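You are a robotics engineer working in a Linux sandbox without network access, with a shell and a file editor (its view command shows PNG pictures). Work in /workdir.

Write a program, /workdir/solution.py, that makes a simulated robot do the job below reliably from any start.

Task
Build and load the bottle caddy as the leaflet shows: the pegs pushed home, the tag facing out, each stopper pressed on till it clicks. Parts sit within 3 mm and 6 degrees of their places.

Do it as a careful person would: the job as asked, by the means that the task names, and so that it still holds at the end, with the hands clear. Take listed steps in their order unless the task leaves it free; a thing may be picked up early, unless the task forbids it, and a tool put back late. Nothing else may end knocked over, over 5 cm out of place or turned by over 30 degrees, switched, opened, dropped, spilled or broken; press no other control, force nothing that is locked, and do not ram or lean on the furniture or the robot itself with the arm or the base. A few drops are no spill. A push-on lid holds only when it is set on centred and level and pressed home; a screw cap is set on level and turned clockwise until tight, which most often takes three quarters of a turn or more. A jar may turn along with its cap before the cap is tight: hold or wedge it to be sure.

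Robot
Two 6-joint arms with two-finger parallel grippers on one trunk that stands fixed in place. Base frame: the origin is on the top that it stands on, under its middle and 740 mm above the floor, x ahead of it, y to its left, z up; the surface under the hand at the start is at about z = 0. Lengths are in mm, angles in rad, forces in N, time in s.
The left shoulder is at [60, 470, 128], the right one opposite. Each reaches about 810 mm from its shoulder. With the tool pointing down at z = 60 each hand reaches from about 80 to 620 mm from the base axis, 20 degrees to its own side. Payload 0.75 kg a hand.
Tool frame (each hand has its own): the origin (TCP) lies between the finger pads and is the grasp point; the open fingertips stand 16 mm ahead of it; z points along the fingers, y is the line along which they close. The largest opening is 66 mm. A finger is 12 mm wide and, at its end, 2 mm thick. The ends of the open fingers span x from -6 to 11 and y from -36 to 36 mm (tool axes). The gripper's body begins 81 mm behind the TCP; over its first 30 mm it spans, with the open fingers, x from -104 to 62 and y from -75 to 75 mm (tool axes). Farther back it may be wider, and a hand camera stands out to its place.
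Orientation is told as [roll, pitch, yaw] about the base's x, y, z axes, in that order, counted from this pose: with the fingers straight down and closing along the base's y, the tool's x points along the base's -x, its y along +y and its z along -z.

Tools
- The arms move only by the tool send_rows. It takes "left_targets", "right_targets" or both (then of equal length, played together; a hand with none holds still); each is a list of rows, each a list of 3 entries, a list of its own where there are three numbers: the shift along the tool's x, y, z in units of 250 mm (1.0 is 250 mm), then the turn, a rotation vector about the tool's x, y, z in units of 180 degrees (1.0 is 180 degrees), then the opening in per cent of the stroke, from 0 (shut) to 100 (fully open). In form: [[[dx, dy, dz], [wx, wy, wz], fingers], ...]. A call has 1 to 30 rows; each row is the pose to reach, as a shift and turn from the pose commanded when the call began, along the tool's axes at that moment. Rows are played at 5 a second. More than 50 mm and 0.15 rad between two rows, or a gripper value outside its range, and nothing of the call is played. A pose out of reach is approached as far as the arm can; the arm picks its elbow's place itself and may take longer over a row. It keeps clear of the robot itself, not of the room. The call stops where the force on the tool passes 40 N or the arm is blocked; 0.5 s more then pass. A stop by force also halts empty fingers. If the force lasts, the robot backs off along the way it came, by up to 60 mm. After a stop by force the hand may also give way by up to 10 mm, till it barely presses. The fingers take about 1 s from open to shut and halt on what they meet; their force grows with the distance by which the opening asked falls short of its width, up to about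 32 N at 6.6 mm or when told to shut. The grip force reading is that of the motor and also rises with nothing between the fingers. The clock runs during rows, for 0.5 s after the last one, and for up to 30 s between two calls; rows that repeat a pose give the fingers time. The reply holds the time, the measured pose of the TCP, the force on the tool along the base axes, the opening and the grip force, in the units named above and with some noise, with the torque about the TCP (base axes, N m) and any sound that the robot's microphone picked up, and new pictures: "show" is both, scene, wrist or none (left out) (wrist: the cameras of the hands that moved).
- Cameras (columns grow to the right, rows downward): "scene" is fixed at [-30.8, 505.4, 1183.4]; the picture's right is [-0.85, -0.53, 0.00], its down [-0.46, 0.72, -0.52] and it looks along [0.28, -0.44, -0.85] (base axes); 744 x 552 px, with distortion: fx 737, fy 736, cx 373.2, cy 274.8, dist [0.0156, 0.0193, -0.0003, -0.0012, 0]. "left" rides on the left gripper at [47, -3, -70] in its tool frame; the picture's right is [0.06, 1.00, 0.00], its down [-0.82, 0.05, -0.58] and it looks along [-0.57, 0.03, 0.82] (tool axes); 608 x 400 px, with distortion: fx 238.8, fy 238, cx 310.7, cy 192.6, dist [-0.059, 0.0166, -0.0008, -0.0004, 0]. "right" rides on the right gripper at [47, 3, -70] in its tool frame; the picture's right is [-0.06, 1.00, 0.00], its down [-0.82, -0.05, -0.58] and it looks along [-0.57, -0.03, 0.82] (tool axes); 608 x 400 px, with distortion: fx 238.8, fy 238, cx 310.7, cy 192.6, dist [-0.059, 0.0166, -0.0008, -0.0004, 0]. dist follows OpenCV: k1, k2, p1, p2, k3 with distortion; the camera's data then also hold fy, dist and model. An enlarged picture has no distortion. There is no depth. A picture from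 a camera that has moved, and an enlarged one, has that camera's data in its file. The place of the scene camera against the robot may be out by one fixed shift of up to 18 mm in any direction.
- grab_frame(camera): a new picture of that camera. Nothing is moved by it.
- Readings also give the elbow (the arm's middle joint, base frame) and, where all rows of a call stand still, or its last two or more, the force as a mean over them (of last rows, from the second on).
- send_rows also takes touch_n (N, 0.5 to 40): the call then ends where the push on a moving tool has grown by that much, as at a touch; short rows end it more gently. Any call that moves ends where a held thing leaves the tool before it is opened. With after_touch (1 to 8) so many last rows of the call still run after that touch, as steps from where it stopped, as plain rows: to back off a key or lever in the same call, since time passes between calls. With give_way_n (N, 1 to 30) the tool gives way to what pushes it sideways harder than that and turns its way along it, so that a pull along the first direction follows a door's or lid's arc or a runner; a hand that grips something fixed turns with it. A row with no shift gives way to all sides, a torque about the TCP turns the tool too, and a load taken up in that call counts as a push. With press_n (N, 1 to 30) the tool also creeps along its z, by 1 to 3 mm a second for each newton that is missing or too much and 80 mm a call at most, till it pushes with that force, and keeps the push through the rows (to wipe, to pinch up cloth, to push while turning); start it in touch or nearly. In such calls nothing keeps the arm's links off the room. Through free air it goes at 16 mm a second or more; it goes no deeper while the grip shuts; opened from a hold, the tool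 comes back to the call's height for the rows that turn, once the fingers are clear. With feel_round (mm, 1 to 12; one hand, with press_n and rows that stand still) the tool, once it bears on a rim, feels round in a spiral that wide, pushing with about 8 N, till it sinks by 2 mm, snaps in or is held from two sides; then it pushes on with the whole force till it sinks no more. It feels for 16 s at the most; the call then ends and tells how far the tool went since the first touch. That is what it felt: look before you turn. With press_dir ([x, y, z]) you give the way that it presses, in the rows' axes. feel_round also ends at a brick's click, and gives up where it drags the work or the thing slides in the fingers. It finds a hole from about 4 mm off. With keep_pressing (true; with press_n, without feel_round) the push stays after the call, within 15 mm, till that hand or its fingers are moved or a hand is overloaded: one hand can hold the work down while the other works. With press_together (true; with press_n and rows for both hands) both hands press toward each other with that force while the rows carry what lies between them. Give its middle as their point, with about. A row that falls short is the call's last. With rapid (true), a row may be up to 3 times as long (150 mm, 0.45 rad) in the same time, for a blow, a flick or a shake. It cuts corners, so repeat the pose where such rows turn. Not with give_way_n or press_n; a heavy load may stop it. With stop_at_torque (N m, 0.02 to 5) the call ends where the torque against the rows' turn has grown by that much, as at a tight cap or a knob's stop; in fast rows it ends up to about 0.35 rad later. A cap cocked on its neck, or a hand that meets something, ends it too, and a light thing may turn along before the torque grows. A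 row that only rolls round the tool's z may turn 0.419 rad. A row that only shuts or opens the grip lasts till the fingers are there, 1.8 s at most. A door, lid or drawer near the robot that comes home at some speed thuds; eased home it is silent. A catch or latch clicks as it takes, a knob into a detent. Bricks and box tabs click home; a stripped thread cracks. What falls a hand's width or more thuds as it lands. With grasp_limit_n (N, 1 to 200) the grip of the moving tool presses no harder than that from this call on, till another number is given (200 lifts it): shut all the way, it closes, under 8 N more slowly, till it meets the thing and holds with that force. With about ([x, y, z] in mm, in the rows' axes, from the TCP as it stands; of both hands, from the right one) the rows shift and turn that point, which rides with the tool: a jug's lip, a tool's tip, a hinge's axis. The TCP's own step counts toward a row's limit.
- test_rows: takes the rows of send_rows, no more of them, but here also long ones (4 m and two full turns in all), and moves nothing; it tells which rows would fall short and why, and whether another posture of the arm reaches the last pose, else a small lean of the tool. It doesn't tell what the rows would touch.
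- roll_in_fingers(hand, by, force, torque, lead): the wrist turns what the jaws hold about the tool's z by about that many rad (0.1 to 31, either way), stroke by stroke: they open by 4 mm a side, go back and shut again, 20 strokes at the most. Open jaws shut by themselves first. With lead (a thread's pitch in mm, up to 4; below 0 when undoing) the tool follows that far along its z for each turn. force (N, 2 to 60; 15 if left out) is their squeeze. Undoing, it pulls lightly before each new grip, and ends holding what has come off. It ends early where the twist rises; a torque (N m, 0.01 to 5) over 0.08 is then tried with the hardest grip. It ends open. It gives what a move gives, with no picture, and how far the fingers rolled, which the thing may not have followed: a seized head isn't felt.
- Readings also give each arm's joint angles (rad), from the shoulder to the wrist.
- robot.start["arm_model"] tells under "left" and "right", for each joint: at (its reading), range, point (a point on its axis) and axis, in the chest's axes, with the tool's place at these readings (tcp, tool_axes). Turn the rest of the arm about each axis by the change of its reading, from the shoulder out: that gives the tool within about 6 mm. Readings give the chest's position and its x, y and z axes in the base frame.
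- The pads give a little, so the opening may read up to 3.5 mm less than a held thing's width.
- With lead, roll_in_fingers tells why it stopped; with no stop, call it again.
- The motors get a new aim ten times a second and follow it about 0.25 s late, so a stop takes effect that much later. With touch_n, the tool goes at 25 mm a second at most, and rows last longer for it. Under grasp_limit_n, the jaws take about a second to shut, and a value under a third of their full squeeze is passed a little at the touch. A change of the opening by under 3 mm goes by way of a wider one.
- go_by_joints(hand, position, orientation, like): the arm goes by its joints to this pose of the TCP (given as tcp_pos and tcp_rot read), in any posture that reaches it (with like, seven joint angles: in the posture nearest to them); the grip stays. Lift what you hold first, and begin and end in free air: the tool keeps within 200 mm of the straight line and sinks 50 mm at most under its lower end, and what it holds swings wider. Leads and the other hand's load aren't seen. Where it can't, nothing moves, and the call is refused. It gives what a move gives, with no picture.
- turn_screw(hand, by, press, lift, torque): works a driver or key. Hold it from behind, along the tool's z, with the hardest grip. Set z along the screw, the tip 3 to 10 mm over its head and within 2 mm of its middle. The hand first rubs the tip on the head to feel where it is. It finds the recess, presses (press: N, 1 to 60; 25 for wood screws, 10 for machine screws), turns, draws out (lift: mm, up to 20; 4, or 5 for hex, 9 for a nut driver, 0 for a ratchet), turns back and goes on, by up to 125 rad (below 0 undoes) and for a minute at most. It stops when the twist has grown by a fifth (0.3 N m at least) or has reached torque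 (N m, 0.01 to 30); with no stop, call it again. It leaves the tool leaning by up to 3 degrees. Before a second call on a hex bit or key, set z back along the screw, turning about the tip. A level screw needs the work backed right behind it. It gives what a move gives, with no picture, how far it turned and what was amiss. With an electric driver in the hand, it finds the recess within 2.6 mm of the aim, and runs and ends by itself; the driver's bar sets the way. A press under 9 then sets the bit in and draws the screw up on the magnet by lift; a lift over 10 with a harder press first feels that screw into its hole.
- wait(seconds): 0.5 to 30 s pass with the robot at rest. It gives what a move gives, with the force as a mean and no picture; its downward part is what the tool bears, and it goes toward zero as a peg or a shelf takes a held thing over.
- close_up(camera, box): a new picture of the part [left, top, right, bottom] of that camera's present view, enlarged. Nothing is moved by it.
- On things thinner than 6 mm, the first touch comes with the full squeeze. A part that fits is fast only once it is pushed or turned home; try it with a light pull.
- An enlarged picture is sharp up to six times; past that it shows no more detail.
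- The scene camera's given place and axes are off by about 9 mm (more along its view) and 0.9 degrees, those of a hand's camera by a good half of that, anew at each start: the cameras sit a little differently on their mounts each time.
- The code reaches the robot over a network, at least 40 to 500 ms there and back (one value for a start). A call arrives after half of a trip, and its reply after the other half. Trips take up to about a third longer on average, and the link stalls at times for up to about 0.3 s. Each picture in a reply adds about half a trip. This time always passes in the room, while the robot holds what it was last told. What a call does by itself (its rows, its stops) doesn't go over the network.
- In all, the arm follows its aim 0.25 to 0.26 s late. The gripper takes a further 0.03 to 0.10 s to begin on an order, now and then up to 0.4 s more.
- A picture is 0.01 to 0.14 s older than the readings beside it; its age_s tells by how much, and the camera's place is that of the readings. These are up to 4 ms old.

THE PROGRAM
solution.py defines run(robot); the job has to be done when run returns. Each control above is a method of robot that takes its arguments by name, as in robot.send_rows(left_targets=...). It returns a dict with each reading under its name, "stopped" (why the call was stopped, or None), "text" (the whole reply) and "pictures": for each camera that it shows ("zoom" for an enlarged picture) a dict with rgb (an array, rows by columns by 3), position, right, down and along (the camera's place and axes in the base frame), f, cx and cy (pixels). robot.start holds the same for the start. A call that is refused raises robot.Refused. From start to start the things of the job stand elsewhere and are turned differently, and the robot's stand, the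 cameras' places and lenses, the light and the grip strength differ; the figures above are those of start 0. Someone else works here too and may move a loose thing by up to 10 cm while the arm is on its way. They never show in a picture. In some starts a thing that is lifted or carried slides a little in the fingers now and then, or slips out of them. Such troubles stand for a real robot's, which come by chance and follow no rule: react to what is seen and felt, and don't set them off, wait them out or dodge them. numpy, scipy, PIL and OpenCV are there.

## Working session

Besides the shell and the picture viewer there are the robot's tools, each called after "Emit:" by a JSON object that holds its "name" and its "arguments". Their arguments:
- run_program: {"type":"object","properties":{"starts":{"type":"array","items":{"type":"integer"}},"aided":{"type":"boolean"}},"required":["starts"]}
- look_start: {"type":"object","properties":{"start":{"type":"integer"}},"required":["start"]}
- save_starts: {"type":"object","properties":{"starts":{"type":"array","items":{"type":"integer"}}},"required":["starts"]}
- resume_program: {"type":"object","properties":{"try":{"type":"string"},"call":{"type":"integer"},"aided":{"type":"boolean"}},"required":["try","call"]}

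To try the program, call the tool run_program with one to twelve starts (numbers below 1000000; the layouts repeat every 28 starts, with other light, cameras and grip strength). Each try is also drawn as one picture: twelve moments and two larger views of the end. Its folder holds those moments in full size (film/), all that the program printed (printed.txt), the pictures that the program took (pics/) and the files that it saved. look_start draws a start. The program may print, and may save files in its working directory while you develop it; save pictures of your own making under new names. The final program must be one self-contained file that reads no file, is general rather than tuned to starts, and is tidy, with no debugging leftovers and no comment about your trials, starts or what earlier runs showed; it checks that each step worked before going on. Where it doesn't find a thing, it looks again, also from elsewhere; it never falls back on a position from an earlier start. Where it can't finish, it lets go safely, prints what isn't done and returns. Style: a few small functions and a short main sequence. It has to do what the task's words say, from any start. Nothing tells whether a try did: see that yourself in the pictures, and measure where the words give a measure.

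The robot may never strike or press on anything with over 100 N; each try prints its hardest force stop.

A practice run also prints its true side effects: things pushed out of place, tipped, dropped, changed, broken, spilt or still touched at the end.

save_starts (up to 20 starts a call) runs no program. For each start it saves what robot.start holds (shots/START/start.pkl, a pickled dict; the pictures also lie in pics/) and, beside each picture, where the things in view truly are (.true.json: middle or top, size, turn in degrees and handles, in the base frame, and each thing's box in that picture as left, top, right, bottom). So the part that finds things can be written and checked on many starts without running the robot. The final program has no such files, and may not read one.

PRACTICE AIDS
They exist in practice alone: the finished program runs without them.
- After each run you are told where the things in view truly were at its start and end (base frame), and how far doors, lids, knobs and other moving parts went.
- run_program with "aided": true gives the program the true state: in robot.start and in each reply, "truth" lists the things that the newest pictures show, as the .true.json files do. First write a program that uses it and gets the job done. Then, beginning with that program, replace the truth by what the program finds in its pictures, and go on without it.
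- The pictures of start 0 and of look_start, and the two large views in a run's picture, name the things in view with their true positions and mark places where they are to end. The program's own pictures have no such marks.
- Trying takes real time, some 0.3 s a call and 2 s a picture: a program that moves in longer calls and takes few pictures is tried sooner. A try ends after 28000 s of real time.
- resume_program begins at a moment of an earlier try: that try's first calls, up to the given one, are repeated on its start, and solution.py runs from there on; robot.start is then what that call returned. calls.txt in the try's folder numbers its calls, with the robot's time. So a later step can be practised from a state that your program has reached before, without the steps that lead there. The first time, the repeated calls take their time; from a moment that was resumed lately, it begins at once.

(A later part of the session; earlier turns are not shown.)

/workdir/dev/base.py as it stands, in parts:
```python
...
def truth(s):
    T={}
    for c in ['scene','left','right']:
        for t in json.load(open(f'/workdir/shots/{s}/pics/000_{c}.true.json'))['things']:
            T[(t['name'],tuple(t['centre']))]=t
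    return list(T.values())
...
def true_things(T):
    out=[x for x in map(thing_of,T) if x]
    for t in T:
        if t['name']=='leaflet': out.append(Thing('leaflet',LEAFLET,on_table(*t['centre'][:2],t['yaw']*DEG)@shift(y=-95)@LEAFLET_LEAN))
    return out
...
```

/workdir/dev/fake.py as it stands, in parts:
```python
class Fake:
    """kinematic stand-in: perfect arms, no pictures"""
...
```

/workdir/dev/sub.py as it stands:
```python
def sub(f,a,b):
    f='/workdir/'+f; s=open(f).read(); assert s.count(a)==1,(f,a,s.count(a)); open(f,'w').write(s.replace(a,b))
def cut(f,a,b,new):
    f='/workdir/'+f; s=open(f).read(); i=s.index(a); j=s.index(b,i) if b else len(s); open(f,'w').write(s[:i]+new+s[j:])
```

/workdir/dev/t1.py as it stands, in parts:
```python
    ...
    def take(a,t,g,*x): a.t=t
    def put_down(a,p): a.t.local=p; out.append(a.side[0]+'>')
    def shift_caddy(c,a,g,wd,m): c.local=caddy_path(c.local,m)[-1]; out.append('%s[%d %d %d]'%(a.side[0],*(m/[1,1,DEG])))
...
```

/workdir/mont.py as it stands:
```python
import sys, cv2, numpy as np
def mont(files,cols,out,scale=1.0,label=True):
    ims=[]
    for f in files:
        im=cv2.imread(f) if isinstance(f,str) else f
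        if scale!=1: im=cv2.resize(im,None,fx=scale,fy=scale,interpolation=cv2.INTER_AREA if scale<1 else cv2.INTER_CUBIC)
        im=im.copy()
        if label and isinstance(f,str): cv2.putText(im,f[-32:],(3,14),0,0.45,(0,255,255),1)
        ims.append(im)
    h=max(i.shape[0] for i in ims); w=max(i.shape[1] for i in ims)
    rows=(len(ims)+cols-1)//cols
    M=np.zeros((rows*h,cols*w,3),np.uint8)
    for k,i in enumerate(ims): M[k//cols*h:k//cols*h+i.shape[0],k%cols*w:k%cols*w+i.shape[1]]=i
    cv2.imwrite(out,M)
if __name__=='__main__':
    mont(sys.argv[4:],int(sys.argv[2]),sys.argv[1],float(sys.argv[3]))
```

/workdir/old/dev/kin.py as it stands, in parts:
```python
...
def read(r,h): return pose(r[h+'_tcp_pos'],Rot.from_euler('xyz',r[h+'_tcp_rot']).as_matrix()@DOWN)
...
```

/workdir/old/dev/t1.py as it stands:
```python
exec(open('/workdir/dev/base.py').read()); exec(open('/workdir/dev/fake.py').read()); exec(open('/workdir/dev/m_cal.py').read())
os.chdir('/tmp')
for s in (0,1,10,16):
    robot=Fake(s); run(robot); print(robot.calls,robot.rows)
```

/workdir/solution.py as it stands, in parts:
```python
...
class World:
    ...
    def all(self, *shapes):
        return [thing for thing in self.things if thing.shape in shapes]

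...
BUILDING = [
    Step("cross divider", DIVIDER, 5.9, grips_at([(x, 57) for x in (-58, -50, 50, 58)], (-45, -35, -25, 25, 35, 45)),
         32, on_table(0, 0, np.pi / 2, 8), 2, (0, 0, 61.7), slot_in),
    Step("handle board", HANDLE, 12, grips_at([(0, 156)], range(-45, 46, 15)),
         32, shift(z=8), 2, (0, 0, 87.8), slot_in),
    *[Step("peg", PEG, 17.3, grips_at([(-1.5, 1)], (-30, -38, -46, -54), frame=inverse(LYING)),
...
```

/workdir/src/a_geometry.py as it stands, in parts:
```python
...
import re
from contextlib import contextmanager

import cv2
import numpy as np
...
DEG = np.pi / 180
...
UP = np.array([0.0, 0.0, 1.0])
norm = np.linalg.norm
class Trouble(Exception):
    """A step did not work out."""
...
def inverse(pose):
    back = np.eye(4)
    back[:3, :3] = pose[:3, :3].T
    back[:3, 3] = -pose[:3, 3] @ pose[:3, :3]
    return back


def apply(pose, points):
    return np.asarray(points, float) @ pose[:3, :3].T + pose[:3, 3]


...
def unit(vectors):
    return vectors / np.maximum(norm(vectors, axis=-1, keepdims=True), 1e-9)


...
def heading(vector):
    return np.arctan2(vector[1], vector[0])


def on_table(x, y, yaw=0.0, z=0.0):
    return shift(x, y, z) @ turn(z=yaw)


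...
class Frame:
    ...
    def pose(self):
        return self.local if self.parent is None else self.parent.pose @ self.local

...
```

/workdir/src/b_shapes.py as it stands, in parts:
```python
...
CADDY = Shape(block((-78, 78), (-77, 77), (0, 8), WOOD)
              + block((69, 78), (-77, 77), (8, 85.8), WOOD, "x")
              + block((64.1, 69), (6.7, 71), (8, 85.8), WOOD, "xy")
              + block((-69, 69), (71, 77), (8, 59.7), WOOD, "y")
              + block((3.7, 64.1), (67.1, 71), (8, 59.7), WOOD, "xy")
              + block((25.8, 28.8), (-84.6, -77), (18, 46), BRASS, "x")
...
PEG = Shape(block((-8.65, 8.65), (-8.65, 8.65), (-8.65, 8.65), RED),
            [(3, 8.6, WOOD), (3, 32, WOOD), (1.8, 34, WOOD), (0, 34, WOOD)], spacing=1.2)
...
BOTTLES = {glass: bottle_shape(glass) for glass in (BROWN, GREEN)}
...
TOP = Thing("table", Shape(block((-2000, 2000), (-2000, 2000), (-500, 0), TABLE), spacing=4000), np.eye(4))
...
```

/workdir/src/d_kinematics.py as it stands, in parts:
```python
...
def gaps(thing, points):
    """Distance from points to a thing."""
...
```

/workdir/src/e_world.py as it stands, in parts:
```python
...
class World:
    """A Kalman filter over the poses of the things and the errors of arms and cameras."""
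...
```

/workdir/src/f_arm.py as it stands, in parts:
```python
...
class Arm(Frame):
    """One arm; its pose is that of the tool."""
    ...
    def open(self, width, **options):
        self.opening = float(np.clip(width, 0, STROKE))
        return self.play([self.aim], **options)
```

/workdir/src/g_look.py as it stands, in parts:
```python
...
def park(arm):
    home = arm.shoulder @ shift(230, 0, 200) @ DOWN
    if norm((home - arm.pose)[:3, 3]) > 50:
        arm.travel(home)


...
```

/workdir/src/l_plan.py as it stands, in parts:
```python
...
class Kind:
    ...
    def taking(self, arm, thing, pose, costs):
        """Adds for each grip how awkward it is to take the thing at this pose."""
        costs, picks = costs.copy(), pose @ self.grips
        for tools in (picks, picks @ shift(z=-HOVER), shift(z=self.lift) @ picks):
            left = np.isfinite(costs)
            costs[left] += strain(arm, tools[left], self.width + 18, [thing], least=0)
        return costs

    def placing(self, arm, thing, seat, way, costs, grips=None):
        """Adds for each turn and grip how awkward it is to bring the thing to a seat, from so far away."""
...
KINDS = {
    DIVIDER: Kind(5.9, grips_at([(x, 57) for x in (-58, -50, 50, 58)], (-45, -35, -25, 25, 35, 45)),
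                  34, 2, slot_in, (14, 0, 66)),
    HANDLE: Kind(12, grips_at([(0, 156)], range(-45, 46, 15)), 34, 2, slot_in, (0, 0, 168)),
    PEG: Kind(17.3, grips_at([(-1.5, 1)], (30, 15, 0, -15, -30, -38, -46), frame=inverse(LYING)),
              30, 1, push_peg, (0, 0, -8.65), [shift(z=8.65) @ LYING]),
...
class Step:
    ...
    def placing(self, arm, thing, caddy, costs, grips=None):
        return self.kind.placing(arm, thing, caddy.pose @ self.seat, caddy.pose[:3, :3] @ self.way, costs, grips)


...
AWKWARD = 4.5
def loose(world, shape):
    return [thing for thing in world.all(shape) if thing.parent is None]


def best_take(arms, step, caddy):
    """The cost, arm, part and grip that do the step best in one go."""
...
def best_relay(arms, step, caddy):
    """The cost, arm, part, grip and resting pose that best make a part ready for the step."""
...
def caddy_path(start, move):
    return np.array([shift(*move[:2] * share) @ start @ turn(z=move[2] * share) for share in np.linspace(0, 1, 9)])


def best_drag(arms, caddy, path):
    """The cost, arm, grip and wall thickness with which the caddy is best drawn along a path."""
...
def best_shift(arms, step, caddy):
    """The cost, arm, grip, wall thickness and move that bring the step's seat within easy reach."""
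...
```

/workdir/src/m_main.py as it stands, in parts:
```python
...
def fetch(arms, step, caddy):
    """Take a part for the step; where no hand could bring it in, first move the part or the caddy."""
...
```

```bash
cd /workdir && cat src/l_plan.py src/m_main.py dev/base.py dev/m_common.py dev/m_all.py dev/t1.py
```

```text
# ---------------------------------------------------------------- the leaflet's steps, and who does them how

class Kind:
    """How one kind of part is gripped, lifted, fitted and pressed home, and how it may be put down on the way."""

    def __init__(self, width, grips, lift, turns, fit, press_spot, rests=(), release=np.eye(4)):
        self.width, (self.costs, self.grips), self.lift, self.fit = width, grips, lift, fit
        self.turns = np.array([turn(z=2 * np.pi * k / turns) for k in range(turns)])
        self.press_spot, self.rests, self.release = press_spot, rests, release

    def taking(self, arm, thing, pose, costs):
        """Adds for each grip how awkward it is to take the thing at this pose."""
        costs, picks = costs.copy(), pose @ self.grips
        for tools in (picks, picks @ shift(z=-HOVER), shift(z=self.lift) @ picks):
            left = np.isfinite(costs)
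            costs[left] += strain(arm, tools[left], self.width + 18, [thing], least=0)
        return costs

    def placing(self, arm, thing, seat, way, costs, grips=None):
        """Adds for each turn and grip how awkward it is to bring the thing to a seat, from so far away."""
        costs = np.tile(costs, (len(self.turns), 1))
        places = seat @ self.turns[:, None] @ self.release @ (self.grips if grips is None else grips)
        for tools in (shift(*way) @ places, places, places @ shift(z=-40)):
            left = np.isfinite(costs)
            costs[left] += strain(arm, tools[left], self.width + 8, [thing], least=0)
        return costs


KINDS = {
    DIVIDER: Kind(5.9, grips_at([(x, 57) for x in (-58, -50, 50, 58)], (-45, -35, -25, 25, 35, 45)),
                  34, 2, slot_in, (14, 0, 66)),
    HANDLE: Kind(12, grips_at([(0, 156)], range(-45, 46, 15)), 34, 2, slot_in, (0, 0, 168)),
    PEG: Kind(17.3, grips_at([(-1.5, 1)], (30, 15, 0, -15, -30, -38, -46), frame=inverse(LYING)),
              30, 1, push_peg, (0, 0, -8.65), [shift(z=8.65) @ LYING]),
    TAG: Kind(3.9, grips_at([(0, 57)], range(-60, 61, 15)), 34, 1, slide_tag, (0, 0, 62),
              release=shift(z=6) @ turn(x=2 * DEG)),
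    **dict.fromkeys(BOTTLES.values(), Kind(28, grips_at([(0, 161)], (0, 15, 30, 45), ROUND),
                                           25, 12, lower_bottle, (0, 0, 178), [np.eye(4)])),
    **dict.fromkeys(STOPPERS.values(), Kind(27, grips_at([(0, 19)], (0, 15, 30, 45, 135), ROUND),
                                            25, 12, press_stopper, (0, 0, 28), [np.eye(4), shift(z=14) @ LYING]))}


class Step:
    """One part's seat in the caddy, and where it starts from on its way in."""

    def __init__(self, shape, seat, way):
        self.shape, self.kind, self.seat, self.way = shape, KINDS[shape], seat, np.array(way, float)
        self.part = None

    def placing(self, arm, thing, caddy, costs, grips=None):
        return self.kind.placing(arm, thing, caddy.pose @ self.seat, caddy.pose[:3, :3] @ self.way, costs, grips)


COMPARTMENTS = [(-35, 35, GREEN, WHITE), (35, 35, BROWN, YELLOW), (-35, -35, BROWN, YELLOW), (35, -35, GREEN, WHITE)]
BUILDING = [Step(DIVIDER, on_table(0, 0, np.pi / 2, 8), (0, 0, 85)),
            Step(HANDLE, shift(z=8), (0, 0, 108)),
            Step(PEG, shift(-86.65, 0, 68) @ LYING, (-58, 0, 0)),
            Step(PEG, turn(z=np.pi) @ shift(-86.65, 0, 68) @ LYING, (58, 0, 0)),
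            Step(TAG, shift(0, -79.6, 18), (0, -15, 65))]
LOADING = [Step(BOTTLES[glass], shift(x, y, 8), (0, 0.4 * y, 105)) for x, y, glass, _ in COMPARTMENTS]
CLOSING = [Step(STOPPERS[cap], shift(x, y, 176.5), (0, 0, 60)) for x, y, _, cap in COMPARTMENTS]
AWKWARD = 4.5


def loose(world, shape):
    return [thing for thing in world.all(shape) if thing.parent is None]


def best_take(arms, step, caddy):
    """The cost, arm, part and grip that do the step best in one go."""
    options = []
    for arm, thing in itertools.product(arms, loose(arms[0].world, step.shape)):
        costs = step.placing(arm, thing, caddy, step.kind.taking(arm, thing, thing.pose, step.kind.costs)).min(0)
        options.append((costs.min(), arm, thing, step.kind.grips[costs.argmin()]))
    return min(options, key=lambda option: option[0])


def free_spots(world, thing, count):
    """Places on the table with room around them."""
    spots = np.c_[CHANCE.uniform((60, -420), (520, 420), (1500, 2)), np.full(1500, 10)]
    room = np.min([gaps(other, spots) for other in world.things if other not in (TOP, thing)], axis=0)
    spots = spots[room > 38 + thing.shape.bounds[1, 0]]
    return spots[np.argsort(norm(spots - thing.middle, axis=1) * CHANCE.uniform(size=len(spots)))[:count]]


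def best_relay(arms, step, caddy):
    """The cost, arm, part, grip and resting pose that best make a part ready for the step."""
    kind, world, options = step.kind, arms[0].world, [(np.inf,)]
    onward = {arm: step.placing(arm, None, caddy, kind.costs).min(0) for arm in arms}
    for thing in loose(world, step.shape) if kind.rests and np.isfinite(list(onward.values())).any() else ():
        takes = {arm: kind.taking(arm, thing, thing.pose, kind.costs / 2) for arm in arms}
        for spot, rest in itertools.product(free_spots(world, thing, 150 if len(kind.turns) == 1 else 40), kind.rests):
            pose = on_table(*spot[:2], CHANCE.uniform(-np.pi, np.pi)) @ rest
            then = min(kind.taking(arm, thing, pose, onward[arm]).min() for arm in arms)
            for arm in arms:
                if then + takes[arm].min() / 3 < min(option[0] for option in options):
                    costs = kind.placing(arm, thing, pose, 35 * UP, takes[arm])
                    spin, grip = np.unravel_index(costs.argmin(), costs.shape)
                    options.append((then + costs.min() / 3, arm, thing, kind.grips[grip], pose @ kind.turns[spin]))
    return min(options, key=lambda option: option[0])


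def put_down(arm, pose):
    """Set the held thing on the table."""
    thing = arm.load
    arm.travel(shift(z=35) @ pose @ inverse(thing.local), 0.6)
    view_from_aside(arm.partner, thing.corners)
    arm.world.observe(arm.partner.zoom(thing.corners, 25), thing, SLID, 5 * SLID, axes=arm.pose @ PAD)
    arm.glide(shift(z=8) @ pose @ inverse(thing.local), 35)
    with arm.in_touch():
        arm.glide(shift(z=-1) @ pose @ inverse(thing.local), 12)
    let_go(arm, back=HOVER)
    arm.world.place(thing, pose, (3, 3, 0.3, 0.3, 0.3, 4))


WALL_GRIPS = [(width, grips_at([(x, top - 12) for x in spots], range(-45, 46, 15), frame=turn(z=yaw) @ shift(y=out)))
              for width, top, out, spots, yaws in ((13.9, 86, 71, (-62, -45, -22, 22, 45, 62), (-np.pi / 2, np.pi / 2)),
                                                   (9.9, 60, 72, (-40, -18, 18, 40), (0, np.pi))) for yaw in yaws]


def caddy_path(start, move):
    return np.array([shift(*move[:2] * share) @ start @ turn(z=move[2] * share) for share in np.linspace(0, 1, 9)])


def best_drag(arms, caddy, path):
    """The cost, arm, grip and wall thickness with which the caddy is best drawn along a path."""
    options = []
    for arm, (width, (costs, grips)) in itertools.product(arms, WALL_GRIPS):
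        costs = costs.copy()
        for caddy.local, back in ((path[-1], 0), (path[-1], HOVER), (path[4], 0), (path[0], HOVER), (path[0], 0)):
            left = np.isfinite(costs)
            costs[left] += strain(arm, caddy.pose @ grips[left] @ shift(z=-back), width + 18, least=0)
        rolls = arm.postures(path[:, None] @ grips)[..., 5]
        costs[abs(np.diff(rolls, axis=0)).max(0) > 1] = np.inf
        options.append((costs.min(), arm, grips[costs.argmin()], width))
    return min(options, key=lambda option: option[0])


def best_shift(arms, step, caddy):
    """The cost, arm, grip, wall thickness and move that bring the step's seat within easy reach."""
    world, start, options = arms[0].world, caddy.local, [(np.inf,)]
    outline = np.concatenate([apply(inverse(start) @ thing.pose, thing.shape.points[::3])
                              for thing in world.things if caddy in (thing, thing.parent)])
    others = [thing for thing in world.things if thing is not TOP and caddy not in (thing, thing.parent)]
    for size in np.linspace(0.6, 3, 160):
        move = size * unit(CHANCE.normal(size=3)) * (40, 40, 26 * DEG)
        path = caddy_path(start, move)
        room = np.min([gaps(thing, np.array([apply(pose, outline) for pose in path])).min(1) for thing in others], 0)
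        if size > min(option[0] for option in options) - 2.5:
            break
        if room.min() > min(12, room[0] - 1):
            caddy.local = path[-1]
            cost = size + (min(step.placing(arm, None, caddy, step.kind.costs).min() for arm in arms)
                           if step.kind.rests else best_take(arms, step, caddy)[0])
            if cost < min(option[0] for option in options):
                effort, *how = best_drag(arms, caddy, path)
                options.append((cost + effort / 4, *how, move))
    caddy.local = start
    return min(options, key=lambda option: option[0])


def shift_caddy(caddy, arm, grip, width, move):
    """Draw the caddy over the table by one of its walls."""
    take(arm, caddy, grip, width, 0)
    path, held = caddy_path(levelled(caddy.pose), move), caddy.local
    arm.world.place(caddy, path[0], ADRIFT)
    with arm.in_touch():
        arm.follow(list(path[1:] @ inverse(held)), pace=0.2)
        arm.world.place(caddy, levelled(arm.pose @ held), (10, 10, 0.2, 0.1, 0.1, 7))
        arm.open(width + 18)
    arm.glide(arm.pose @ shift(z=-HOVER), 50)
    look_at(arm, caddy)


# ---------------------------------------------------------------- doing and checking the steps

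SEATED = (0.5, 0.5, 0.2, 0.4, 0.4, 0.3)


def fetch(arms, step, caddy):
    """Take a part for the step; where no hand could bring it in, first move the part or the caddy."""
    for _ in range(4):
        cost, arm, thing, grip = best_take(arms, step, caddy)
        relay = best_relay(arms, step, caddy) if cost > AWKWARD - 1 else (np.inf,)
        shove = best_shift(arms, step, caddy) if min(cost, relay[0]) > AWKWARD else (np.inf,)
        if shove[0] - 1 < min(cost, relay[0]):
            shift_caddy(caddy, *shove[1:])
        elif relay[0] < cost:
            _, arm, thing, grip, pose = relay
            take(arm, thing, grip, step.kind.width, step.kind.lift)
            put_down(arm, pose)
        elif np.isfinite(cost):
            take(arm, thing, grip, step.kind.width, step.kind.lift)
            return arm
    raise Trouble(f"no hand can bring the {thing.name} to its place")


def bring_in(arm, step, caddy):
    """Carry the held part to the caddy, fit it and let go."""
    thing = step.part = arm.load
    costs = step.placing(arm, thing, caddy, np.zeros(1), inverse(thing.local)[None])[:, 0]
    starts = caddy.pose @ shift(*step.way) @ step.seat @ step.kind.turns @ inverse(thing.local)
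    best = np.argmin(np.minimum(costs, 10 - joint_room(arm.postures(starts))))
    park(arm.partner)
    arm.travel(starts[best], 0.6)
    look_at(arm, caddy)
    arm.heard.clear()
    step.kind.fit(arm, thing, caddy, step.seat @ step.kind.turns[best])
    if arm.load:
        let_go(arm, caddy)


def offset(arms, step, caddy):
    """Look at a part that was let go of; how far its corners lie from where they belong."""
    thing, world = step.part, arms[0].world
    way = unit(caddy.pose[:3, :3] @ step.way * (abs(step.way) == abs(step.way).max()).any())
    for attempt in range(4):
        arm = arms[attempt % 2]
        if attempt > 1:
            view_from_aside(arm, apply(thing.pose, [step.kind.press_spot]))
        view = arm.zoom(np.r_[thing.corners, caddy.corners], 15)
        if world.observe(view, caddy, NUDGED) and world.observe(view, thing, 1 + 5 * abs(np.r_[way, 0, 0, 0])):
            break
    seat = caddy.pose @ step.seat
    return inverse(stopper_seat(world, seat) if step in CLOSING else seat) @ thing.pose
import glob,os,pickle,json,sys
os.environ.setdefault('OPENBLAS_NUM_THREADS','1')
for _f in sorted(glob.glob('/workdir/src/*.py')):
    exec(compile(open(_f).read(),_f,'exec'),globals())
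#DEV
import os,pickle,json,sys,time
np.set_printoptions(precision=2,suppress=True,linewidth=200)
sys.path.insert(0,'/workdir')
from mont import mont
def loadpic(f):
    p=json.load(open(f[:-4]+'.json')); p={k:(np.array(v) if isinstance(v,list) else v) for k,v in p.items()}
    p['rgb']=cv2.imread(f)[:,:,::-1].copy(); return p
def truth(s):
    T={}
    for c in ['scene','left','right']:
        for t in json.load(open(f'/workdir/shots/{s}/pics/000_{c}.true.json'))['things']:
            T[(t['name'],tuple(t['centre']))]=t
    return list(T.values())
def tw(T):
    t=to_twist(T); t[3:]/=DEG; return t
def overlay(view,things,others=None,k=1,txt=''):
    im=cv2.resize(view.rgb[:,:,::-1],None,fx=k,fy=k,interpolation=cv2.INTER_CUBIC)
    for t in things:
        P,u,n,ch=visible_edges(view,t,things if others is None else others)
        for p,c in zip(u,ch.any(1)):
            x,y=np.round((p+.5)*k-.5).astype(int); im[y:y+1+(k>1.5),x:x+1+(k>1.5)]=(0,255,0) if c else (255,0,255)
    cv2.putText(im,txt,(3,14),0,0.5,(0,255,255),1)
    return im
def darkmask(v):
    g=cv2.GaussianBlur(v.rgb.astype(np.float32),(0,0),1.5)
    m=((g.max(2)<75)&(g[...,0]<g[...,2]+6)).astype(np.uint8)
    m=cv2.morphologyEx(m,cv2.MORPH_OPEN,np.ones((5,5)))
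    v.free[cv2.dilate(m,np.ones((11,11)))>0]=0
def thing_of(t):
    n=t['name']; x,y,z=t['centre']; P=on_table(x,y,t['yaw']*DEG,t['foot_top_z'][0])
    if n=='bottle caddy': return Thing(n,CADDY,P@shift(y=3.8))
    if n=='cross divider': return Thing(n,DIVIDER,P@turn(z=-np.pi/2))
    if n=='locking peg': return Thing(n,PEG,P@shift(-12.5,0,9)@turn(y=np.pi/2))
    if 'small' in n: return Thing(n,BOTTLES[BROWN if 'brown' in n else GREEN],P)
    if n.endswith('stopper'): return Thing(n,STOPPERS[YELLOW if 'yel' in n else WHITE],P@shift(z=28)@turn(x=np.pi) if t['tilt']>150 else P)
    S={'handle board':HANDLE,'chalk tag':TAG,'slotted board stand':STAND,'stopper block':STRIP}.get(n)
    return S and Thing(n,S,P)
def rectify(v,F,x0,x1,y0,y1,k):
    X,Y=np.meshgrid(np.arange(x0,x1,1/k),np.arange(y1,y0,-1/k))
    im=v.sample(v.project(apply(F,np.dstack([X,Y,0*X])))).clip(0,255)[:,:,::-1]
    im=(255*(im/255)**0.7).astype(np.uint8).copy()
    st=10 if k<8 else 2
    for x in range(x0-x0%st,x1,st):
        for y in range(y0-y0%st,y1+1,st): cv2.circle(im,(round((x-x0)*k),round((y1-y)*k)),1 if x%(5*st)==0 or y%(5*st)==0 else 0,(0,255,255) if x*y else (0,0,255),-1)
    return im
def readpose(r,h):
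    M=shift(*r[h+'_tcp_pos']); M[:3,:3]=Rotation.from_euler('xyz',r[h+'_tcp_rot']).as_matrix(); return M@DOWN
def true_things(T):
    out=[x for x in map(thing_of,T) if x]
    for t in T:
        if t['name']=='leaflet': out.append(Thing('leaflet',LEAFLET,on_table(*t['centre'][:2],t['yaw']*DEG)@shift(y=-95)@LEAFLET_LEAN))
    return out
class Counted:
    def __init__(s,r,n=0): s.r=r; s.n=n; s.start=r.start; s.Refused=r.Refused; s.last=r.start
    def __getattr__(s,k):
        f=getattr(s.r,k)
        def g(**a):
            s.n+=1; s.last=f(**a); return s.last
        return g
def _ids():
    G=globals(); D={k:v for k,v in G.items() if isinstance(v,(Shape,Thing)) and k.isupper() or isinstance(v,type) and v.__module__==Shape.__module__ or type(v)==type(_ids) and v.__module__==Shape.__module__}
    D.update({f'B{k}':v for k,v in BOTTLES.items()}); D.update({f'S{k}':v for k,v in STOPPERS.items()}); return D
def save(name,robot,obj):
    D={id(v):k for k,v in _ids().items()}; D[id(robot)]='robot'
    class P(pickle.Pickler):
        def persistent_id(s,o): return D.get(id(o))
    with open(f'{name}.ck','wb') as f: P(f).dump((robot.n,obj))
    open('ck.txt','a').write(f'{name} {robot.n}\n')
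def load(path,robot):
    D=_ids(); D['robot']=robot
    class U(pickle.Unpickler):
        def persistent_load(s,k): return D[k]
    n,obj=U(open(path,'rb')).load()
    if robot is not None: robot.n=n
    return obj
def say(*a): print(*[' '.join(str(x).split()) for x in a],file=open('log.txt','a'))
def snap(name,view,things,world):
    im=overlay(view,things,world.things,1,name); im[cv2.Canny(view.free*255,1,2)>0]=(0,255,255); cv2.imwrite(f'o_{name}.png',im,[cv2.IMWRITE_PNG_COMPRESSION,1])
def aided_setup(robot):
    w=World(); L,R=Arm(robot,'left',w),Arm(robot,'right',w); L.partner,R.partner=R,L
    T={}
    def gather(r):
        for t in r.get('truth') or []: T[(t['name'],tuple(t['centre']))]=t
    gather(robot.start)
    call=Arm.call
    def spy(s,c,**k):
        r=call(s,c,**k); gather(r); return r
    Arm.call=spy
    for a in(L,R):
        a.anchor(); say('anchor',a.reply['text'][-300:],(a.joints-a.aim)*1e3)
        a.glide(shift(*(a.shoulder[:2,3]+unit((a.pose-a.shoulder)[:2,3])*380),330)@DOWN,200)
    park(L);park(R)
    pics={a:survey(a) for a in(L,R)}
    Arm.call=call
    pickle.dump((robot.start,pics[L],pics[R],list(T.values())),open('survey.pkl','wb'))
    for t in true_things(T.values()): w.place(t,t.pose,(1.5,1.5,.2,1,1,1) if t.shape in(DIVIDER,HANDLE,TAG) else (1.5,1.5,.2,.1,.1,1))
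    for a in(L,R):
        say('fingers',a.find_fingers(pics[a]),tw(inverse(a.mount)@a.camera.local))
        for p in pics[a][3:]+pics[a][:3]:
            v=a.view(p); say([t.name[:9] for S in (CADDY,STAND,*BOTTLES.values(),*STOPPERS.values(),HANDLE,DIVIDER,TAG,PEG) for t in w.all(S) if w.observe(v,t)])
        a.note(a.reply); say(a.parent.offsets/DEG,tw(inverse(a.mount)@a.camera.local))
    return w,L,R
def sd(w,f,g):
    S=adjoint(inverse(f.pose))@(w.sway(f)-w.sway(g)); return np.sqrt(np.diag(S@w.cover@S.T))/np.repeat([1,DEG],3)
def see(name,a,things,doubts,margin=15):
    w=a.world; v=a.zoom(np.concatenate([t.corners for t in things]),margin)
    for t,d in zip(things,doubts):
        m=w.match(v,t,d); say(name,t.name,'share %.2f n %d'%(m.share,m.count),tw(inverse(t.pose)@m.found.pose),w.observe(v,t,d))
    snap(name,v,things,w)
def spy_on(robot):
    obs=World.observe; play=Arm.play; settle=Arm.settle; match=World.match; N=[0,None,False]; M=[]
    def rel(w,t):
        if not(isinstance(t.parent,Arm) and hasattr(w,'seat')) or t.shape is CADDY or not w.all(CADDY): return ''
        D=inverse(w.all(CADDY)[0].pose@w.seat)@t.pose
        return 'rel %s'%tw(max(D@KINDS[t.shape].turns,key=np.trace)).round(1)
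    def matched(w,v,t,*a,**k):
        m=match(w,v,t,*a,**k); M.append((m,tw(inverse(t.pose)@m.found.pose))); return m
    def observe(w,v,t,*a,**k):
        M.clear(); ok=obs(w,v,t,*a,**k); m,d=max(M,key=lambda x:x[0].share)
        if getattr(v,'quiet',0): return ok
        if N[1] is not v: N[0]+=1; N[1]=v; v.seen=[]
        v.seen.append(t); snap('%03d'%N[0],v,v.seen,w)
        say(f'o{N[0]} c{robot.n} {t.name[-7:]}',*[f'{x.share:.2f}' for x,_ in M],f'/{m.count} s{getattr(m,"surprise",0):.1f}',d.round(1),'' if ok else 'NOT SEEN',rel(w,t)); return ok
    def played(a,*x,**k):
        r=play(a,*x,**k)
        extra=[l for l in r['text'].split('\n') if not l.startswith(('left_','right_','chest','time_s','left joints','right joints','picture','stops so'))]
        if extra or a.touching and not N[2]: say(f'c{robot.n} F',np.round(r[a.side+'_wrist_force']),rel(a.world,a.load) if a.load else '',*['EXTRA '+e[:150] for e in extra])
        return r
    def settled(a,*x,**k):
        n=robot.n; N[2]=True; e=settle(a,*x,**k); N[2]=False; say(f'settle {e:.1f} in {robot.n-n}'); return e
    World.observe=observe; World.match=matched; Arm.play=played; Arm.settle=settled
    def told(name,show):
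        f=globals()[name]
        def g(*a,**k): say(name.upper(),*show(*a)); return f(*a,**k)
        globals()[name]=g
    told('put_down',lambda a,p:(a.side,a.load.name,p[:3,3].round(),p[2,2]))
    told('shift_caddy',lambda c,a,g,wd,m:(a.side,g[:3,3].round(),(m/[1,1,DEG]).round()))
def look_for(arm,thing):
    r=arm.robot.grab_frame(camera=arm.side); r2=arm.robot.grab_frame(camera='scene'); w=arm.world
    C=[t for t in true_things(r['truth']+r2['truth']) if t.shape is thing.shape and all(norm(t.middle-o.middle)>20 for o in w.all(t.shape) if o is not thing)]
    t=min(C,key=lambda t:norm(t.middle-thing.middle)); say('MOVED',thing.name,t.middle-thing.middle); w.place(thing,t.pose,(2,2,.3,.3,.3,2))
def run(robot):
    robot=Counted(robot); w,L,R=aided_setup(robot); os.rename('log.txt','log0.txt'); spy_on(robot); arms=[L,R]
    c=w.all(CADDY)[0]
    far=lambda st:-norm(apply(c.pose,st.seat[:3,3])-R.shoulder[:3,3])
    for n,st in enumerate(BUILDING+sorted(LOADING,key=far)+sorted(CLOSING,key=far)):
        say('==',n,robot.n,'cpu %.0f'%time.process_time()); w.seat=st.seat; save(f'step{n}',robot,(w,arms))
        for k in range(3):
            try:
                a=fetch(arms,st,c); say(a.side,a.load.name,a.width,'sag',(a.sag*1e3).round()); bring_in(a,st,c)
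                say('RESULT',st.part.name,tw(offset([a,a.partner] if st.shape is PEG else [a.partner,a],st,c)).round(1),a.heard)
                if st in BUILDING: w.place(st.part,st.seat,SEATED,c)
                break
            except Trouble as e:
                say('TROUBLE',e)
                if L.load or R.load or k==2: return
    park(L);park(R)
exec(open('/workdir/dev/base.py').read()); exec(open('/workdir/dev/fake.py').read())
robot=Fake(0); w=World(); L,R=arms=Arm(robot,'left',w),Arm(robot,'right',w); L.partner,R.partner=R,L
park(L);park(R)
for s in range(int(sys.argv[1]),28,2):
    w.things[5:]=true_things(truth(s)); c=w.all(CADDY)[0]; out=[]; t0=time.time()
    far=lambda st:-norm(apply(c.pose,st.seat[:3,3])-R.shoulder[:3,3])
    def take(a,t,g,*x): a.t=t
    def put_down(a,p): a.t.local=p; out.append(a.side[0]+'>')
    def shift_caddy(c,a,g,wd,m): c.local=caddy_path(c.local,m)[-1]; out.append('%s[%d %d %d]'%(a.side[0],*(m/[1,1,DEG])))
    for st in BUILDING+sorted(LOADING,key=far)+sorted(CLOSING,key=far):
        if not loose(w,st.shape): out.append('?'); continue
        try: a=fetch(arms,st,c); out.append(a.side[0]+'%.1f'%best_take(arms,st,c)[0]); t=a.t
        except Trouble: out.append('--'); t=loose(w,st.shape)[0]
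        t.parent,t.local=c,st.seat
    print(s,*out,'%.0fs'%(time.time()-t0))
```

```bash
cd /workdir && cat dev/fake.py dev/sub.py && (python3 dev/t1.py 0 > /tmp/a0 & python3 dev/t1.py 1 > /tmp/a1; wait; sort -n /tmp/a0 /tmp/a1)
```

```text
class Fake:
    """kinematic stand-in: perfect arms, no pictures"""
    class Refused(Exception): pass
    def __init__(s,n):
        s.start=pickle.load(open(f'/workdir/shots/{n}/start.pkl','rb')); s.start['truth']=truth(n)
        s.r=dict(s.start); s.P={h:readpose(s.r,h) for h in('left','right')}; s.calls=0; s.rows=0
    def send_rows(s,**k):
        s.calls+=1
        for h in s.P:
            rows=k.get(h+'_targets')
            if rows:
                s.rows+=len(rows); last=s.P[h]
                for r in rows:
                    T=s.P[h]@from_twist(np.r_[np.array(r[0])*250,np.array(r[1])*np.pi]); d=to_twist(inverse(last)@T); last=T
                    assert norm(d[:3])<50 and norm(d[3:])<.15,d
                s.P[h]=T; s.r=dict(s.r); s.r[h+'_tcp_pos']=T[:3,3]; s.r[h+'_tcp_rot']=Rotation.from_matrix((T@DOWN)[:3,:3]).as_euler('xyz'); s.r[h+'_gripper_width']=rows[-1][2]*.66
        s.r['stopped']=None; s.r['pictures']={}
        return s.r
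def sub(f,a,b):
    f='/workdir/'+f; s=open(f).read(); assert s.count(a)==1,(f,a,s.count(a)); open(f,'w').write(s.replace(a,b))
def cut(f,a,b,new):
    f='/workdir/'+f; s=open(f).read(); i=s.index(a); j=s.index(b,i) if b else len(s); open(f,'w').write(s[:i]+new+s[j:])
0 l2.1 l0.9 l[-23 -11 0] l> r2.2 l1.6 l2.8 r1.3 r1.3 r0.8 r0.7 r1.3 r1.4 r0.8 r0.8 3s
1 l2.5 l0.7 l[4 -4 15] l2.3 l2.7 l0.8 l1.0 r0.9 r0.4 r0.3 r1.4 r0.9 r1.7 r1.0 3s
2 l2.3 l0.3 l2.3 l> r2.1 l0.7 r2.0 l1.0 r1.1 r0.8 r1.5 r1.5 r1.2 r0.9 3s
3 l2.1 l0.5 l2.0 l> r2.1 l0.6 r1.3 l0.7 r0.9 r0.9 r1.4 r1.4 r1.0 r0.8 4s
4 l2.3 l0.3 l[-16 4 -12] l> r1.9 l> l1.7 l0.8 l2.1 r1.6 r1.2 r0.8 r2.4 r1.4 r1.5 r0.9 4s
5 l2.6 l0.4 l1.6 l[-14 16 -10] l> r1.9 l0.9 r1.3 r1.4 r0.8 r0.8 r1.4 r1.4 r1.1 r0.9 4s
6 l2.1 l0.9 l[-10 9 -16] l> r2.1 l2.0 l4.1 l2.9 l0.4 r2.0 r1.6 l2.4 r2.5 r1.6 r1.8 3s
7 l2.1 l1.0 l1.8 r[-27 23 -12] l> r2.5 l0.6 r1.7 r1.0 r0.8 r0.5 r1.4 r1.1 r0.9 r0.9 5s
8 l2.5 l1.5 l1.6 l> r1.6 l0.6 l2.2 l1.2 r2.2 r1.6 r2.6 l1.6 r1.6 r1.5 2s
9 l2.3 l0.9 l[-2 24 -2] l> r2.2 l2.0 l1.4 r> l0.8 r2.4 r> l1.6 r1.6 l1.0 l1.7 r2.4 r1.5 5s
10 l[-16 -23 28] l2.5 l0.5 l1.5 l1.8 l0.8 l0.9 r1.5 r1.1 r0.5 l1.4 r1.3 r1.6 r0.8 6s
11 l2.2 l0.3 l2.5 l[12 6 13] l> r1.7 l1.3 l0.5 l0.6 r> l0.7 r1.1 r2.8 ? ? r1.6 3s
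12 l2.1 l1.0 l1.8 l> r2.2 l0.7 r1.1 r0.9 r0.6 r0.6 r0.9 r0.9 r1.0 r0.8 5s
13 l2.2 l0.8 l1.7 l[49 5 17] l[-14 -3 12] l> r1.8 l0.9 l0.9 r1.0 l2.1 r0.7 r2.6 r1.5 r> r2.5 r1.1 5s
14 r[-9 21 14] l2.9 l2.6 r[-19 9 -20] l> r2.2 l2.4 r[4 -16 13] l2.0 r1.5 r1.3 r0.4 r0.4 r1.7 r1.4 r0.9 r1.1 9s
15 l2.5 l1.4 l[-16 3 12] l1.7 l> l1.7 l0.6 l2.1 r1.5 r1.1 r0.5 r1.8 r1.4 r1.5 r0.9 4s
16 l2.1 l0.4 l1.5 l[-2 15 -11] l> r1.7 l0.7 r> l0.4 l1.3 r1.9 r2.3 r2.8 r2.6 r1.5 r1.6 6s
17 r[14 11 -12] l2.2 l0.4 l> r1.8 l2.3 l3.2 r1.2 l0.6 r0.6 r0.6 r0.9 r0.8 r0.8 r1.3 6s
18 l2.6 l0.4 l> r1.8 l1.7 l1.1 r1.7 l0.6 r0.8 r0.6 r1.5 r1.5 r1.0 r1.1 5s
19 r2.5 l1.7 l1.9 r[-17 10 -8] r[-21 -5 6] l3.2 r2.3 r1.1 r0.6 r0.3 r0.3 r1.0 r0.9 r0.9 r0.8 4s
20 l2.0 l1.1 l1.6 l[0 54 0] l> r2.6 l0.6 r> l0.7 l0.7 r1.9 r1.6 r2.7 r2.4 r1.5 l2.8 4s
21 l2.6 l0.5 l2.8 l2.5 l0.9 l2.1 r1.0 l0.9 r0.8 r> r2.5 r1.4 r1.4 ? 4s
22 l2.3 l0.3 l1.7 l> r1.6 l0.7 l0.6 r1.0 r1.2 r0.5 r1.4 r1.4 r1.0 r0.8 3s
23 l2.2 l2.0 l2.1 r[-20 -11 -3] r[-5 4 15] r[14 -18 0] r[10 -19 -6] -- l0.7 r0.6 r0.5 r1.0 r0.5 r0.8 r0.8 r0.9 r0.8 10s
24 l2.6 l0.5 l1.7 l[20 -14 -2] l> l2.5 l0.6 l1.0 l0.9 r1.2 r0.5 l1.2 r1.4 r1.4 r0.8 4s
25 l2.4 l0.5 l> r1.7 l> l1.6 l1.9 l2.3 l1.6 r1.2 r0.9 r2.5 r2.0 r2.1 r1.5 4s
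26 l2.2 l0.4 l2.3 l> r1.8 l0.6 r> l0.6 l0.5 r1.8 r1.2 l1.5 r1.5 r1.5 r1.1 5s
27 l2.6 l0.5 l[0 21 8] l2.1 l> l1.5 l0.6 l1.1 r> l0.3 r2.3 r1.3 l1.5 r2.4 r2.5 r1.5 7s
```

```bash
cd /workdir && cat > dev/t2.py <<'E'
exec(open('/workdir/dev/base.py').read()); exec(open('/workdir/dev/fake.py').read())
robot=Fake(0); w=World(); L,R=arms=Arm(robot,'left',w),Arm(robot,'right',w); L.partner,R.partner=R,L
robot.r['text']=''
park(L);park(R)
for s in (23,13,19):
    w.things[5:]=true_things(truth(s)); c=w.all(CADDY)[0]
    print([(t.name[-6:],t.pose[:2,3].round()) for t in w.things[5:]], heading(c.pose[:3,0])/DEG)
    for st in BUILDING[:3]:
        cost,a,t,g=best_take(arms,st,c); t.parent,t.local=c,st.seat
    st=BUILDING[3]
    for a in arms: print(a.side,st.placing(a,None,c,st.kind.costs))
    for t in loose(w,PEG):
        for a in arms: print('take',a.side,st.kind.taking(a,t,t.pose,st.kind.costs), t.pose[:3,2])
    print(best_relay(arms,st,c)[:1])
E
python3 dev/t2.py
```

```text
[(' caddy', array([224., -51.])), ('ivider', array([439., 264.])), (' board', array([493., 275.])), ('lk tag', array([391., 253.])), ('ng peg', array([442.,  48.])), ('ng peg', array([364., 466.])), ('bottle', array([ 420., -179.])), ('bottle', array([ 124., -309.])), ('bottle', array([427., -35.])), ('bottle', array([ 468., -279.])), ('topper', array([ 243., -272.])), ('topper', array([ 298., -436.])), ('topper', array([ 355., -304.])), ('topper', array([ 583., -270.]))] -138.0
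left [[inf inf inf inf inf inf inf inf inf inf inf inf inf inf]]
right [[ inf  inf  inf  inf  inf  inf 1.02  inf 1.57 1.58 2.09 2.09 2.64 2.66]]
take left [inf inf inf inf inf inf inf inf inf inf inf inf inf inf] [-0.99 -0.1   0.  ]
take right [inf inf inf inf inf inf inf inf inf inf inf inf inf inf] [-0.99 -0.1   0.  ]
(inf,)
[(' caddy', array([322.,  27.])), ('ivider', array([374., 309.])), (' board', array([423., 283.])), ('lk tag', array([331., 333.])), ('ng peg', array([205., 274.])), ('ng peg', array([448., 164.])), ('bottle', array([ 311., -115.])), ('bottle', array([ 185., -137.])), ('bottle', array([  81., -159.])), ('bottle', array([121.,  32.])), ('topper', array([ 390., -148.])), ('topper', array([ 415., -440.])), ('topper', array([ 388., -455.])), ('topper', array([ 466., -102.])), (' stand', array([379., 307.])), ('eaflet', array([523., 142.]))] -97.0
left [[inf inf inf inf inf inf inf inf inf inf inf inf inf inf]]
right [[inf inf inf inf inf inf inf inf inf inf inf inf inf inf]]
take left [2.36 2.29 1.22 1.18 0.76 0.67 1.52 0.78 2.69 1.35 3.42 1.87 4.2  2.56] [0. 1. 0.]
take right [inf inf inf inf inf inf inf inf inf inf inf inf inf inf] [0. 1. 0.]
(inf,)
[(' caddy', array([245., -16.])), ('ivider', array([214., 176.])), (' board', array([269., 173.])), ('lk tag', array([165., 179.])), ('ng peg', array([320., 382.])), ('ng peg', array([455., 237.])), ('bottle', array([  97., -161.])), ('bottle', array([ 451., -143.])), ('bottle', array([ 522., -393.])), ('bottle', array([ 335., -200.])), ('topper', array([ 384., -430.])), ('topper', array([ 172., -231.])), ('topper', array([395., -32.])), ('topper', array([ 238., -232.])), (' stand', array([219., 176.])), (' block', array([ 338., -365.]))] 6.0
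left [[inf inf inf inf inf inf inf inf inf inf inf inf inf inf]]
right [[inf inf inf inf inf inf inf inf inf inf inf inf inf inf]]
take left [1.73 1.71 0.84 0.82 0.82 0.53 1.28 0.9  2.36 2.4   inf  inf  inf  inf] [-0.42  0.91  0.  ]
take right [inf inf inf inf inf inf inf inf inf inf inf inf inf inf] [-0.42  0.91  0.  ]
(inf,)
```

```bash
cd /workdir && cat > /tmp/e.py <<'E'
exec(open('/workdir/dev/sub.py').read())
f='src/l_plan.py'
sub(f,'''def loose(world, shape):
    return [thing for thing in world.all(shape) if thing.parent is None]
''','''def loose(world, *shapes):
    return [thing for thing in world.all(*shapes) if thing.parent is None]


def cheapest(options):
    return min(options, key=lambda option: option[0], default=(np.inf,))
''')
cut(f,'def best_take','def put_down','''def best_take(arms, step, caddy):
    """The cost, arm, part and grip that do the step best in one go."""
    options = []
    for arm, thing in itertools.product(arms, loose(arms[0].world, step.shape)):
        costs = step.placing(arm, thing, caddy, step.kind.taking(arm, thing, thing.pose, step.kind.costs)).min(0)
        options.append((costs.min(), arm, thing, step.kind.grips[costs.argmin()]))
    return cheapest(options)


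def effort(arms, step, caddy):
    """About how awkward the step is as things stand, if its part may be put down on the way."""
    kind = step.kind
    if not kind.rests:
        return best_take(arms, step, caddy)[0]
    placing = min(step.placing(arm, None, caddy, kind.costs).min() for arm in arms)
    return 1 + placing + min(kind.taking(arm, thing, thing.pose, kind.costs).min() if np.isfinite(placing) else 0
                             for arm in arms for thing in loose(arm.world, step.shape)) / 3


def free_spots(world, thing, count):
    """Places on the table with room around them."""
    spots = np.c_[CHANCE.uniform((60, -420), (520, 420), (1500, 2)), np.full(1500, 10)]
    room = np.min([gaps(other, spots) for other in world.things if other not in (TOP, thing)], axis=0)
    spots = spots[room > 38 + thing.shape.bounds[1, 0]]
    return spots[np.argsort(norm(spots - thing.middle, axis=1) * CHANCE.uniform(size=len(spots)))[:count]]


def best_move(arms, thing, rating):
    """The cost, arm, thing, grip and resting pose that move a thing to where it is rated best."""
    kind, options = KINDS[thing.shape], []
    takes = {arm: kind.taking(arm, thing, thing.pose, kind.costs / 2) for arm in arms}
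    spots = free_spots(arms[0].world, thing, 150 if len(kind.turns) == 1 else 40)
    for spot, rest in itertools.product(spots, kind.rests) if np.isfinite(list(takes.values())).any() else ():
        pose = on_table(*spot[:2], CHANCE.uniform(-np.pi, np.pi)) @ rest
        then = rating(pose)
        for arm in arms:
            if then + takes[arm].min() / 3 < cheapest(options)[0]:
                costs = kind.placing(arm, thing, pose, 35 * UP, takes[arm])
                spin, grip = np.unravel_index(costs.argmin(), costs.shape)
                options.append((then + costs.min() / 3, arm, thing, kind.grips[grip], pose @ kind.turns[spin]))
    return cheapest(options)


def best_relay(arms, step, caddy):
    """The move that best makes a part ready for the step."""
    onward = {arm: step.placing(arm, None, caddy, step.kind.costs).min(0) for arm in arms}

    def rating(thing, pose):
        return min(step.kind.taking(arm, thing, pose, onward[arm]).min() for arm in arms)

    return cheapest(best_move(arms, thing, partial(rating, thing)) for thing in loose(arms[0].world, step.shape))


def best_clearing(arms, step, caddy):
    """The move that best takes a bottle out of the step's way."""
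    def rating(bottle, pose):
        home, bottle.local = bottle.local, pose
        kind = KINDS[bottle.shape]
        cost = effort(arms, step, caddy) + min(kind.taking(arm, bottle, pose, kind.costs).min() for arm in arms)
        bottle.local = home
        return cost + np.exp(1 - gaps(caddy, pose[None, :3, 3])[0] / 80)

    return cheapest(best_move(arms, bottle, partial(rating, bottle))
                    for bottle in loose(arms[0].world, *BOTTLES.values())
                    if rating(bottle, on_table(350, -700)) < AWKWARD)


''')
cut(f,'def best_shift','def shift_caddy','''def best_shift(arms, step, caddy):
    """The cost, arm, grip, wall thickness and move that bring the step's seat within easy reach."""
    world, start, options = arms[0].world, caddy.local, []
    outline = np.concatenate([apply(inverse(start) @ thing.pose, thing.shape.points[::3])
                              for thing in world.things if caddy in (thing, thing.parent)])
    others = [thing for thing in world.things if thing is not TOP and caddy not in (thing, thing.parent)]
    for size in np.linspace(0.6, 3, 160):
        move = size * unit(CHANCE.normal(size=3)) * (40, 40, 26 * DEG)
        path = caddy_path(start, move)
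        room = np.min([gaps(thing, np.array([apply(pose, outline) for pose in path])).min(1) for thing in others], 0)
        if size > cheapest(options)[0] - 2.5:
            break
        if room.min() > min(12, room[0] - 1):
            caddy.local = path[-1]
            cost = size + effort(arms, step, caddy)
            if cost < cheapest(options)[0]:
                toil, *how = best_drag(arms, caddy, path)
                options.append((cost + toil / 4, *how, move))
    caddy.local = start
    return cheapest(options)


''')
sub(f,'''        options.append((costs.min(), arm, grips[costs.argmin()], width))
    return min(options, key=lambda option: option[0])''','''        options.append((costs.min(), arm, grips[costs.argmin()], width))
    return cheapest(options)''')
sub('src/a_geometry.py','from contextlib import contextmanager\n','from contextlib import contextmanager\nfrom functools import partial\n')
cut('src/m_main.py','def fetch','def bring_in','''def fetch(arms, step, caddy):
    """Take a part for the step; where no hand could bring it in, first move the part, a bottle or the caddy."""
    for _ in range(5):
        direct = best_take(arms, step, caddy)
        move = best_relay(arms, step, caddy) if direct[0] > AWKWARD - 1 else (np.inf,)
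        shove = np.inf,
        if min(direct[0], move[0]) > AWKWARD:
            move = cheapest([move, best_clearing(arms, step, caddy)])
        if min(direct[0], move[0]) > AWKWARD:
            shove = best_shift(arms, step, caddy)
        if shove[0] - 1 < min(direct[0], move[0]):
            shift_caddy(caddy, *shove[1:])
        elif move[0] < direct[0]:
            _, arm, thing, grip, pose = move
            take(arm, thing, grip, KINDS[thing.shape].width, KINDS[thing.shape].lift)
            put_down(arm, pose)
        elif np.isfinite(direct[0]):
            take(*direct[1:], step.kind.width, step.kind.lift)
            return direct[1]
    raise Trouble("no hand can bring the part to its place")


''')
sub('dev/t1.py',"out.append(a.side[0]+'>')","out.append(a.side[0]+('>' if a.t.shape is st.shape else 'B>'))")
E
python3 /tmp/e.py; (python3 dev/t1.py 0 > /tmp/a0 & python3 dev/t1.py 1 > /tmp/a1; wait; sort -n /tmp/a0 /tmp/a1)
```

```text
0 l2.1 l0.9 rB> l> r1.7 l1.5 l3.0 r1.5 r1.4 r0.9 r0.8 l1.3 r1.4 r0.8 r0.8 8s
1 l2.5 l0.7 l[3 4 -15] l> r2.1 l> l1.5 l0.9 l0.9 r1.2 r0.3 r0.3 r1.4 r1.4 r1.7 r1.0 6s
2 l2.3 l0.3 l2.3 l> r2.0 l0.7 r2.0 l1.0 r1.1 r0.8 r1.5 r1.5 r1.2 r0.9 3s
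3 l2.1 l0.5 l2.0 rB> l> r2.4 l0.6 r1.3 l0.7 r0.9 r0.9 r1.4 r1.4 r1.0 r0.8 13s
4 l2.3 l0.3 rB> l> r1.6 l> l1.7 l0.8 l2.0 r1.8 r1.0 r0.7 r2.4 r1.5 r1.5 r1.0 8s
5 l2.6 l0.4 l1.6 rB> l> r2.1 l0.9 r1.3 r1.2 r0.8 r0.6 r1.4 r1.2 r1.0 r0.9 6s
6 l2.1 l0.9 rB> l> r1.7 l2.8 l2.2 l1.4 l0.5 r> l1.7 r1.2 l2.4 r2.4 r1.8 r1.7 8s
7 l2.1 l1.0 l1.8 rB> l> r1.7 l0.7 r1.2 r1.2 r0.7 r0.8 r1.1 r1.1 r0.8 r0.9 8s
8 l2.5 l1.5 l1.6 l> r1.7 l0.6 l2.2 l1.2 r2.2 r1.6 r2.6 l1.6 r1.6 r1.5 2s
9 l2.3 l0.9 rB> l> r1.6 l2.0 l1.7 r> l1.1 r2.1 r> l1.9 r1.0 l1.0 l1.7 r1.7 r1.5 9s
10 rB> r3.6 l0.5 l1.6 l1.6 l0.8 l0.9 l2.2 r1.0 r0.6 l1.0 r1.7 r1.7 r1.0 6s
11 l2.2 l0.3 l2.5 rB> l> r1.5 l1.3 l0.5 l0.5 r2.0 r1.3 r2.7 ? ? r1.6 4s
12 l2.1 l1.0 l1.8 l> r2.0 l0.7 r1.1 r0.9 r0.6 r0.6 r0.9 r0.9 r1.0 r0.8 5s
13 l2.2 l0.8 l1.7 rB> l> r2.8 l0.7 l0.9 l1.1 r1.6 r0.7 r2.1 r1.6 r> r2.3 r0.9 7s
14 r[0 10 19] l2.9 l3.1 r[-11 -42 -21] l> r1.9 l2.1 l3.4 r1.2 r1.2 r0.4 r0.4 r1.5 r1.3 r0.8 r1.1 12s
15 l2.5 l1.4 l[-15 -9 11] l1.8 l> l1.7 l0.6 l2.1 r1.3 r1.0 r0.5 r1.6 r1.2 r1.5 r0.8 6s
16 l2.1 l0.4 l1.5 rB> l> r1.9 l0.7 r> l0.4 l2.0 r2.0 r1.7 r2.8 r2.5 r1.5 r1.5 11s
17 lB> r3.4 l0.4 l> r1.7 l1.7 l1.3 r0.9 l0.6 r0.6 r0.6 r0.8 r0.8 r0.8 r1.3 9s
18 l2.6 l0.4 l> r1.7 l1.7 l1.1 r1.7 l0.6 r0.8 r0.6 r1.5 r1.5 r1.0 r1.1 3s
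19 r2.5 l1.7 l1.9 r[5 2 16] l2.3 r3.1 l1.3 r0.6 r0.5 r0.4 r1.4 r0.8 r1.8 r0.8 5s
20 l2.0 l1.1 l1.6 rB> l> r1.6 l0.7 r2.3 l0.8 r1.3 r1.0 r1.8 r1.5 r1.1 l1.9 5s
21 l2.6 l0.5 l2.8 l2.5 l0.9 l2.1 r1.0 l0.9 r0.8 r> r2.5 r1.4 r1.4 ? 4s
22 l2.3 l0.3 l1.7 l> r2.3 l0.7 l0.6 r1.0 r1.2 r0.5 r1.4 r1.4 r1.0 r0.8 4s
23 l2.2 l2.0 l2.1 rB> l> r2.0 l0.6 r0.8 r0.5 r0.5 r0.5 r0.9 r0.8 r0.9 r0.9 9s
24 l2.6 l0.5 l1.7 l[-1 -3 20] l> l1.7 l0.6 l1.0 l0.9 r1.5 r0.8 l1.1 r1.4 r1.5 r0.9 8s
25 l2.4 l0.5 l> r1.7 l> l1.6 l1.9 l2.3 l1.6 r1.2 r0.9 r2.5 r2.0 r2.1 r1.5 4s
26 l2.2 l0.4 l2.3 l> r1.8 l0.6 r> l0.6 l0.5 r1.8 r1.2 l1.5 r1.5 r1.5 r1.1 6s
27 l2.6 l0.5 l[-4 14 12] l2.0 l> l1.5 l0.6 l1.1 r3.2 r2.2 r1.2 l1.6 r2.4 r2.5 r1.4 4s
```

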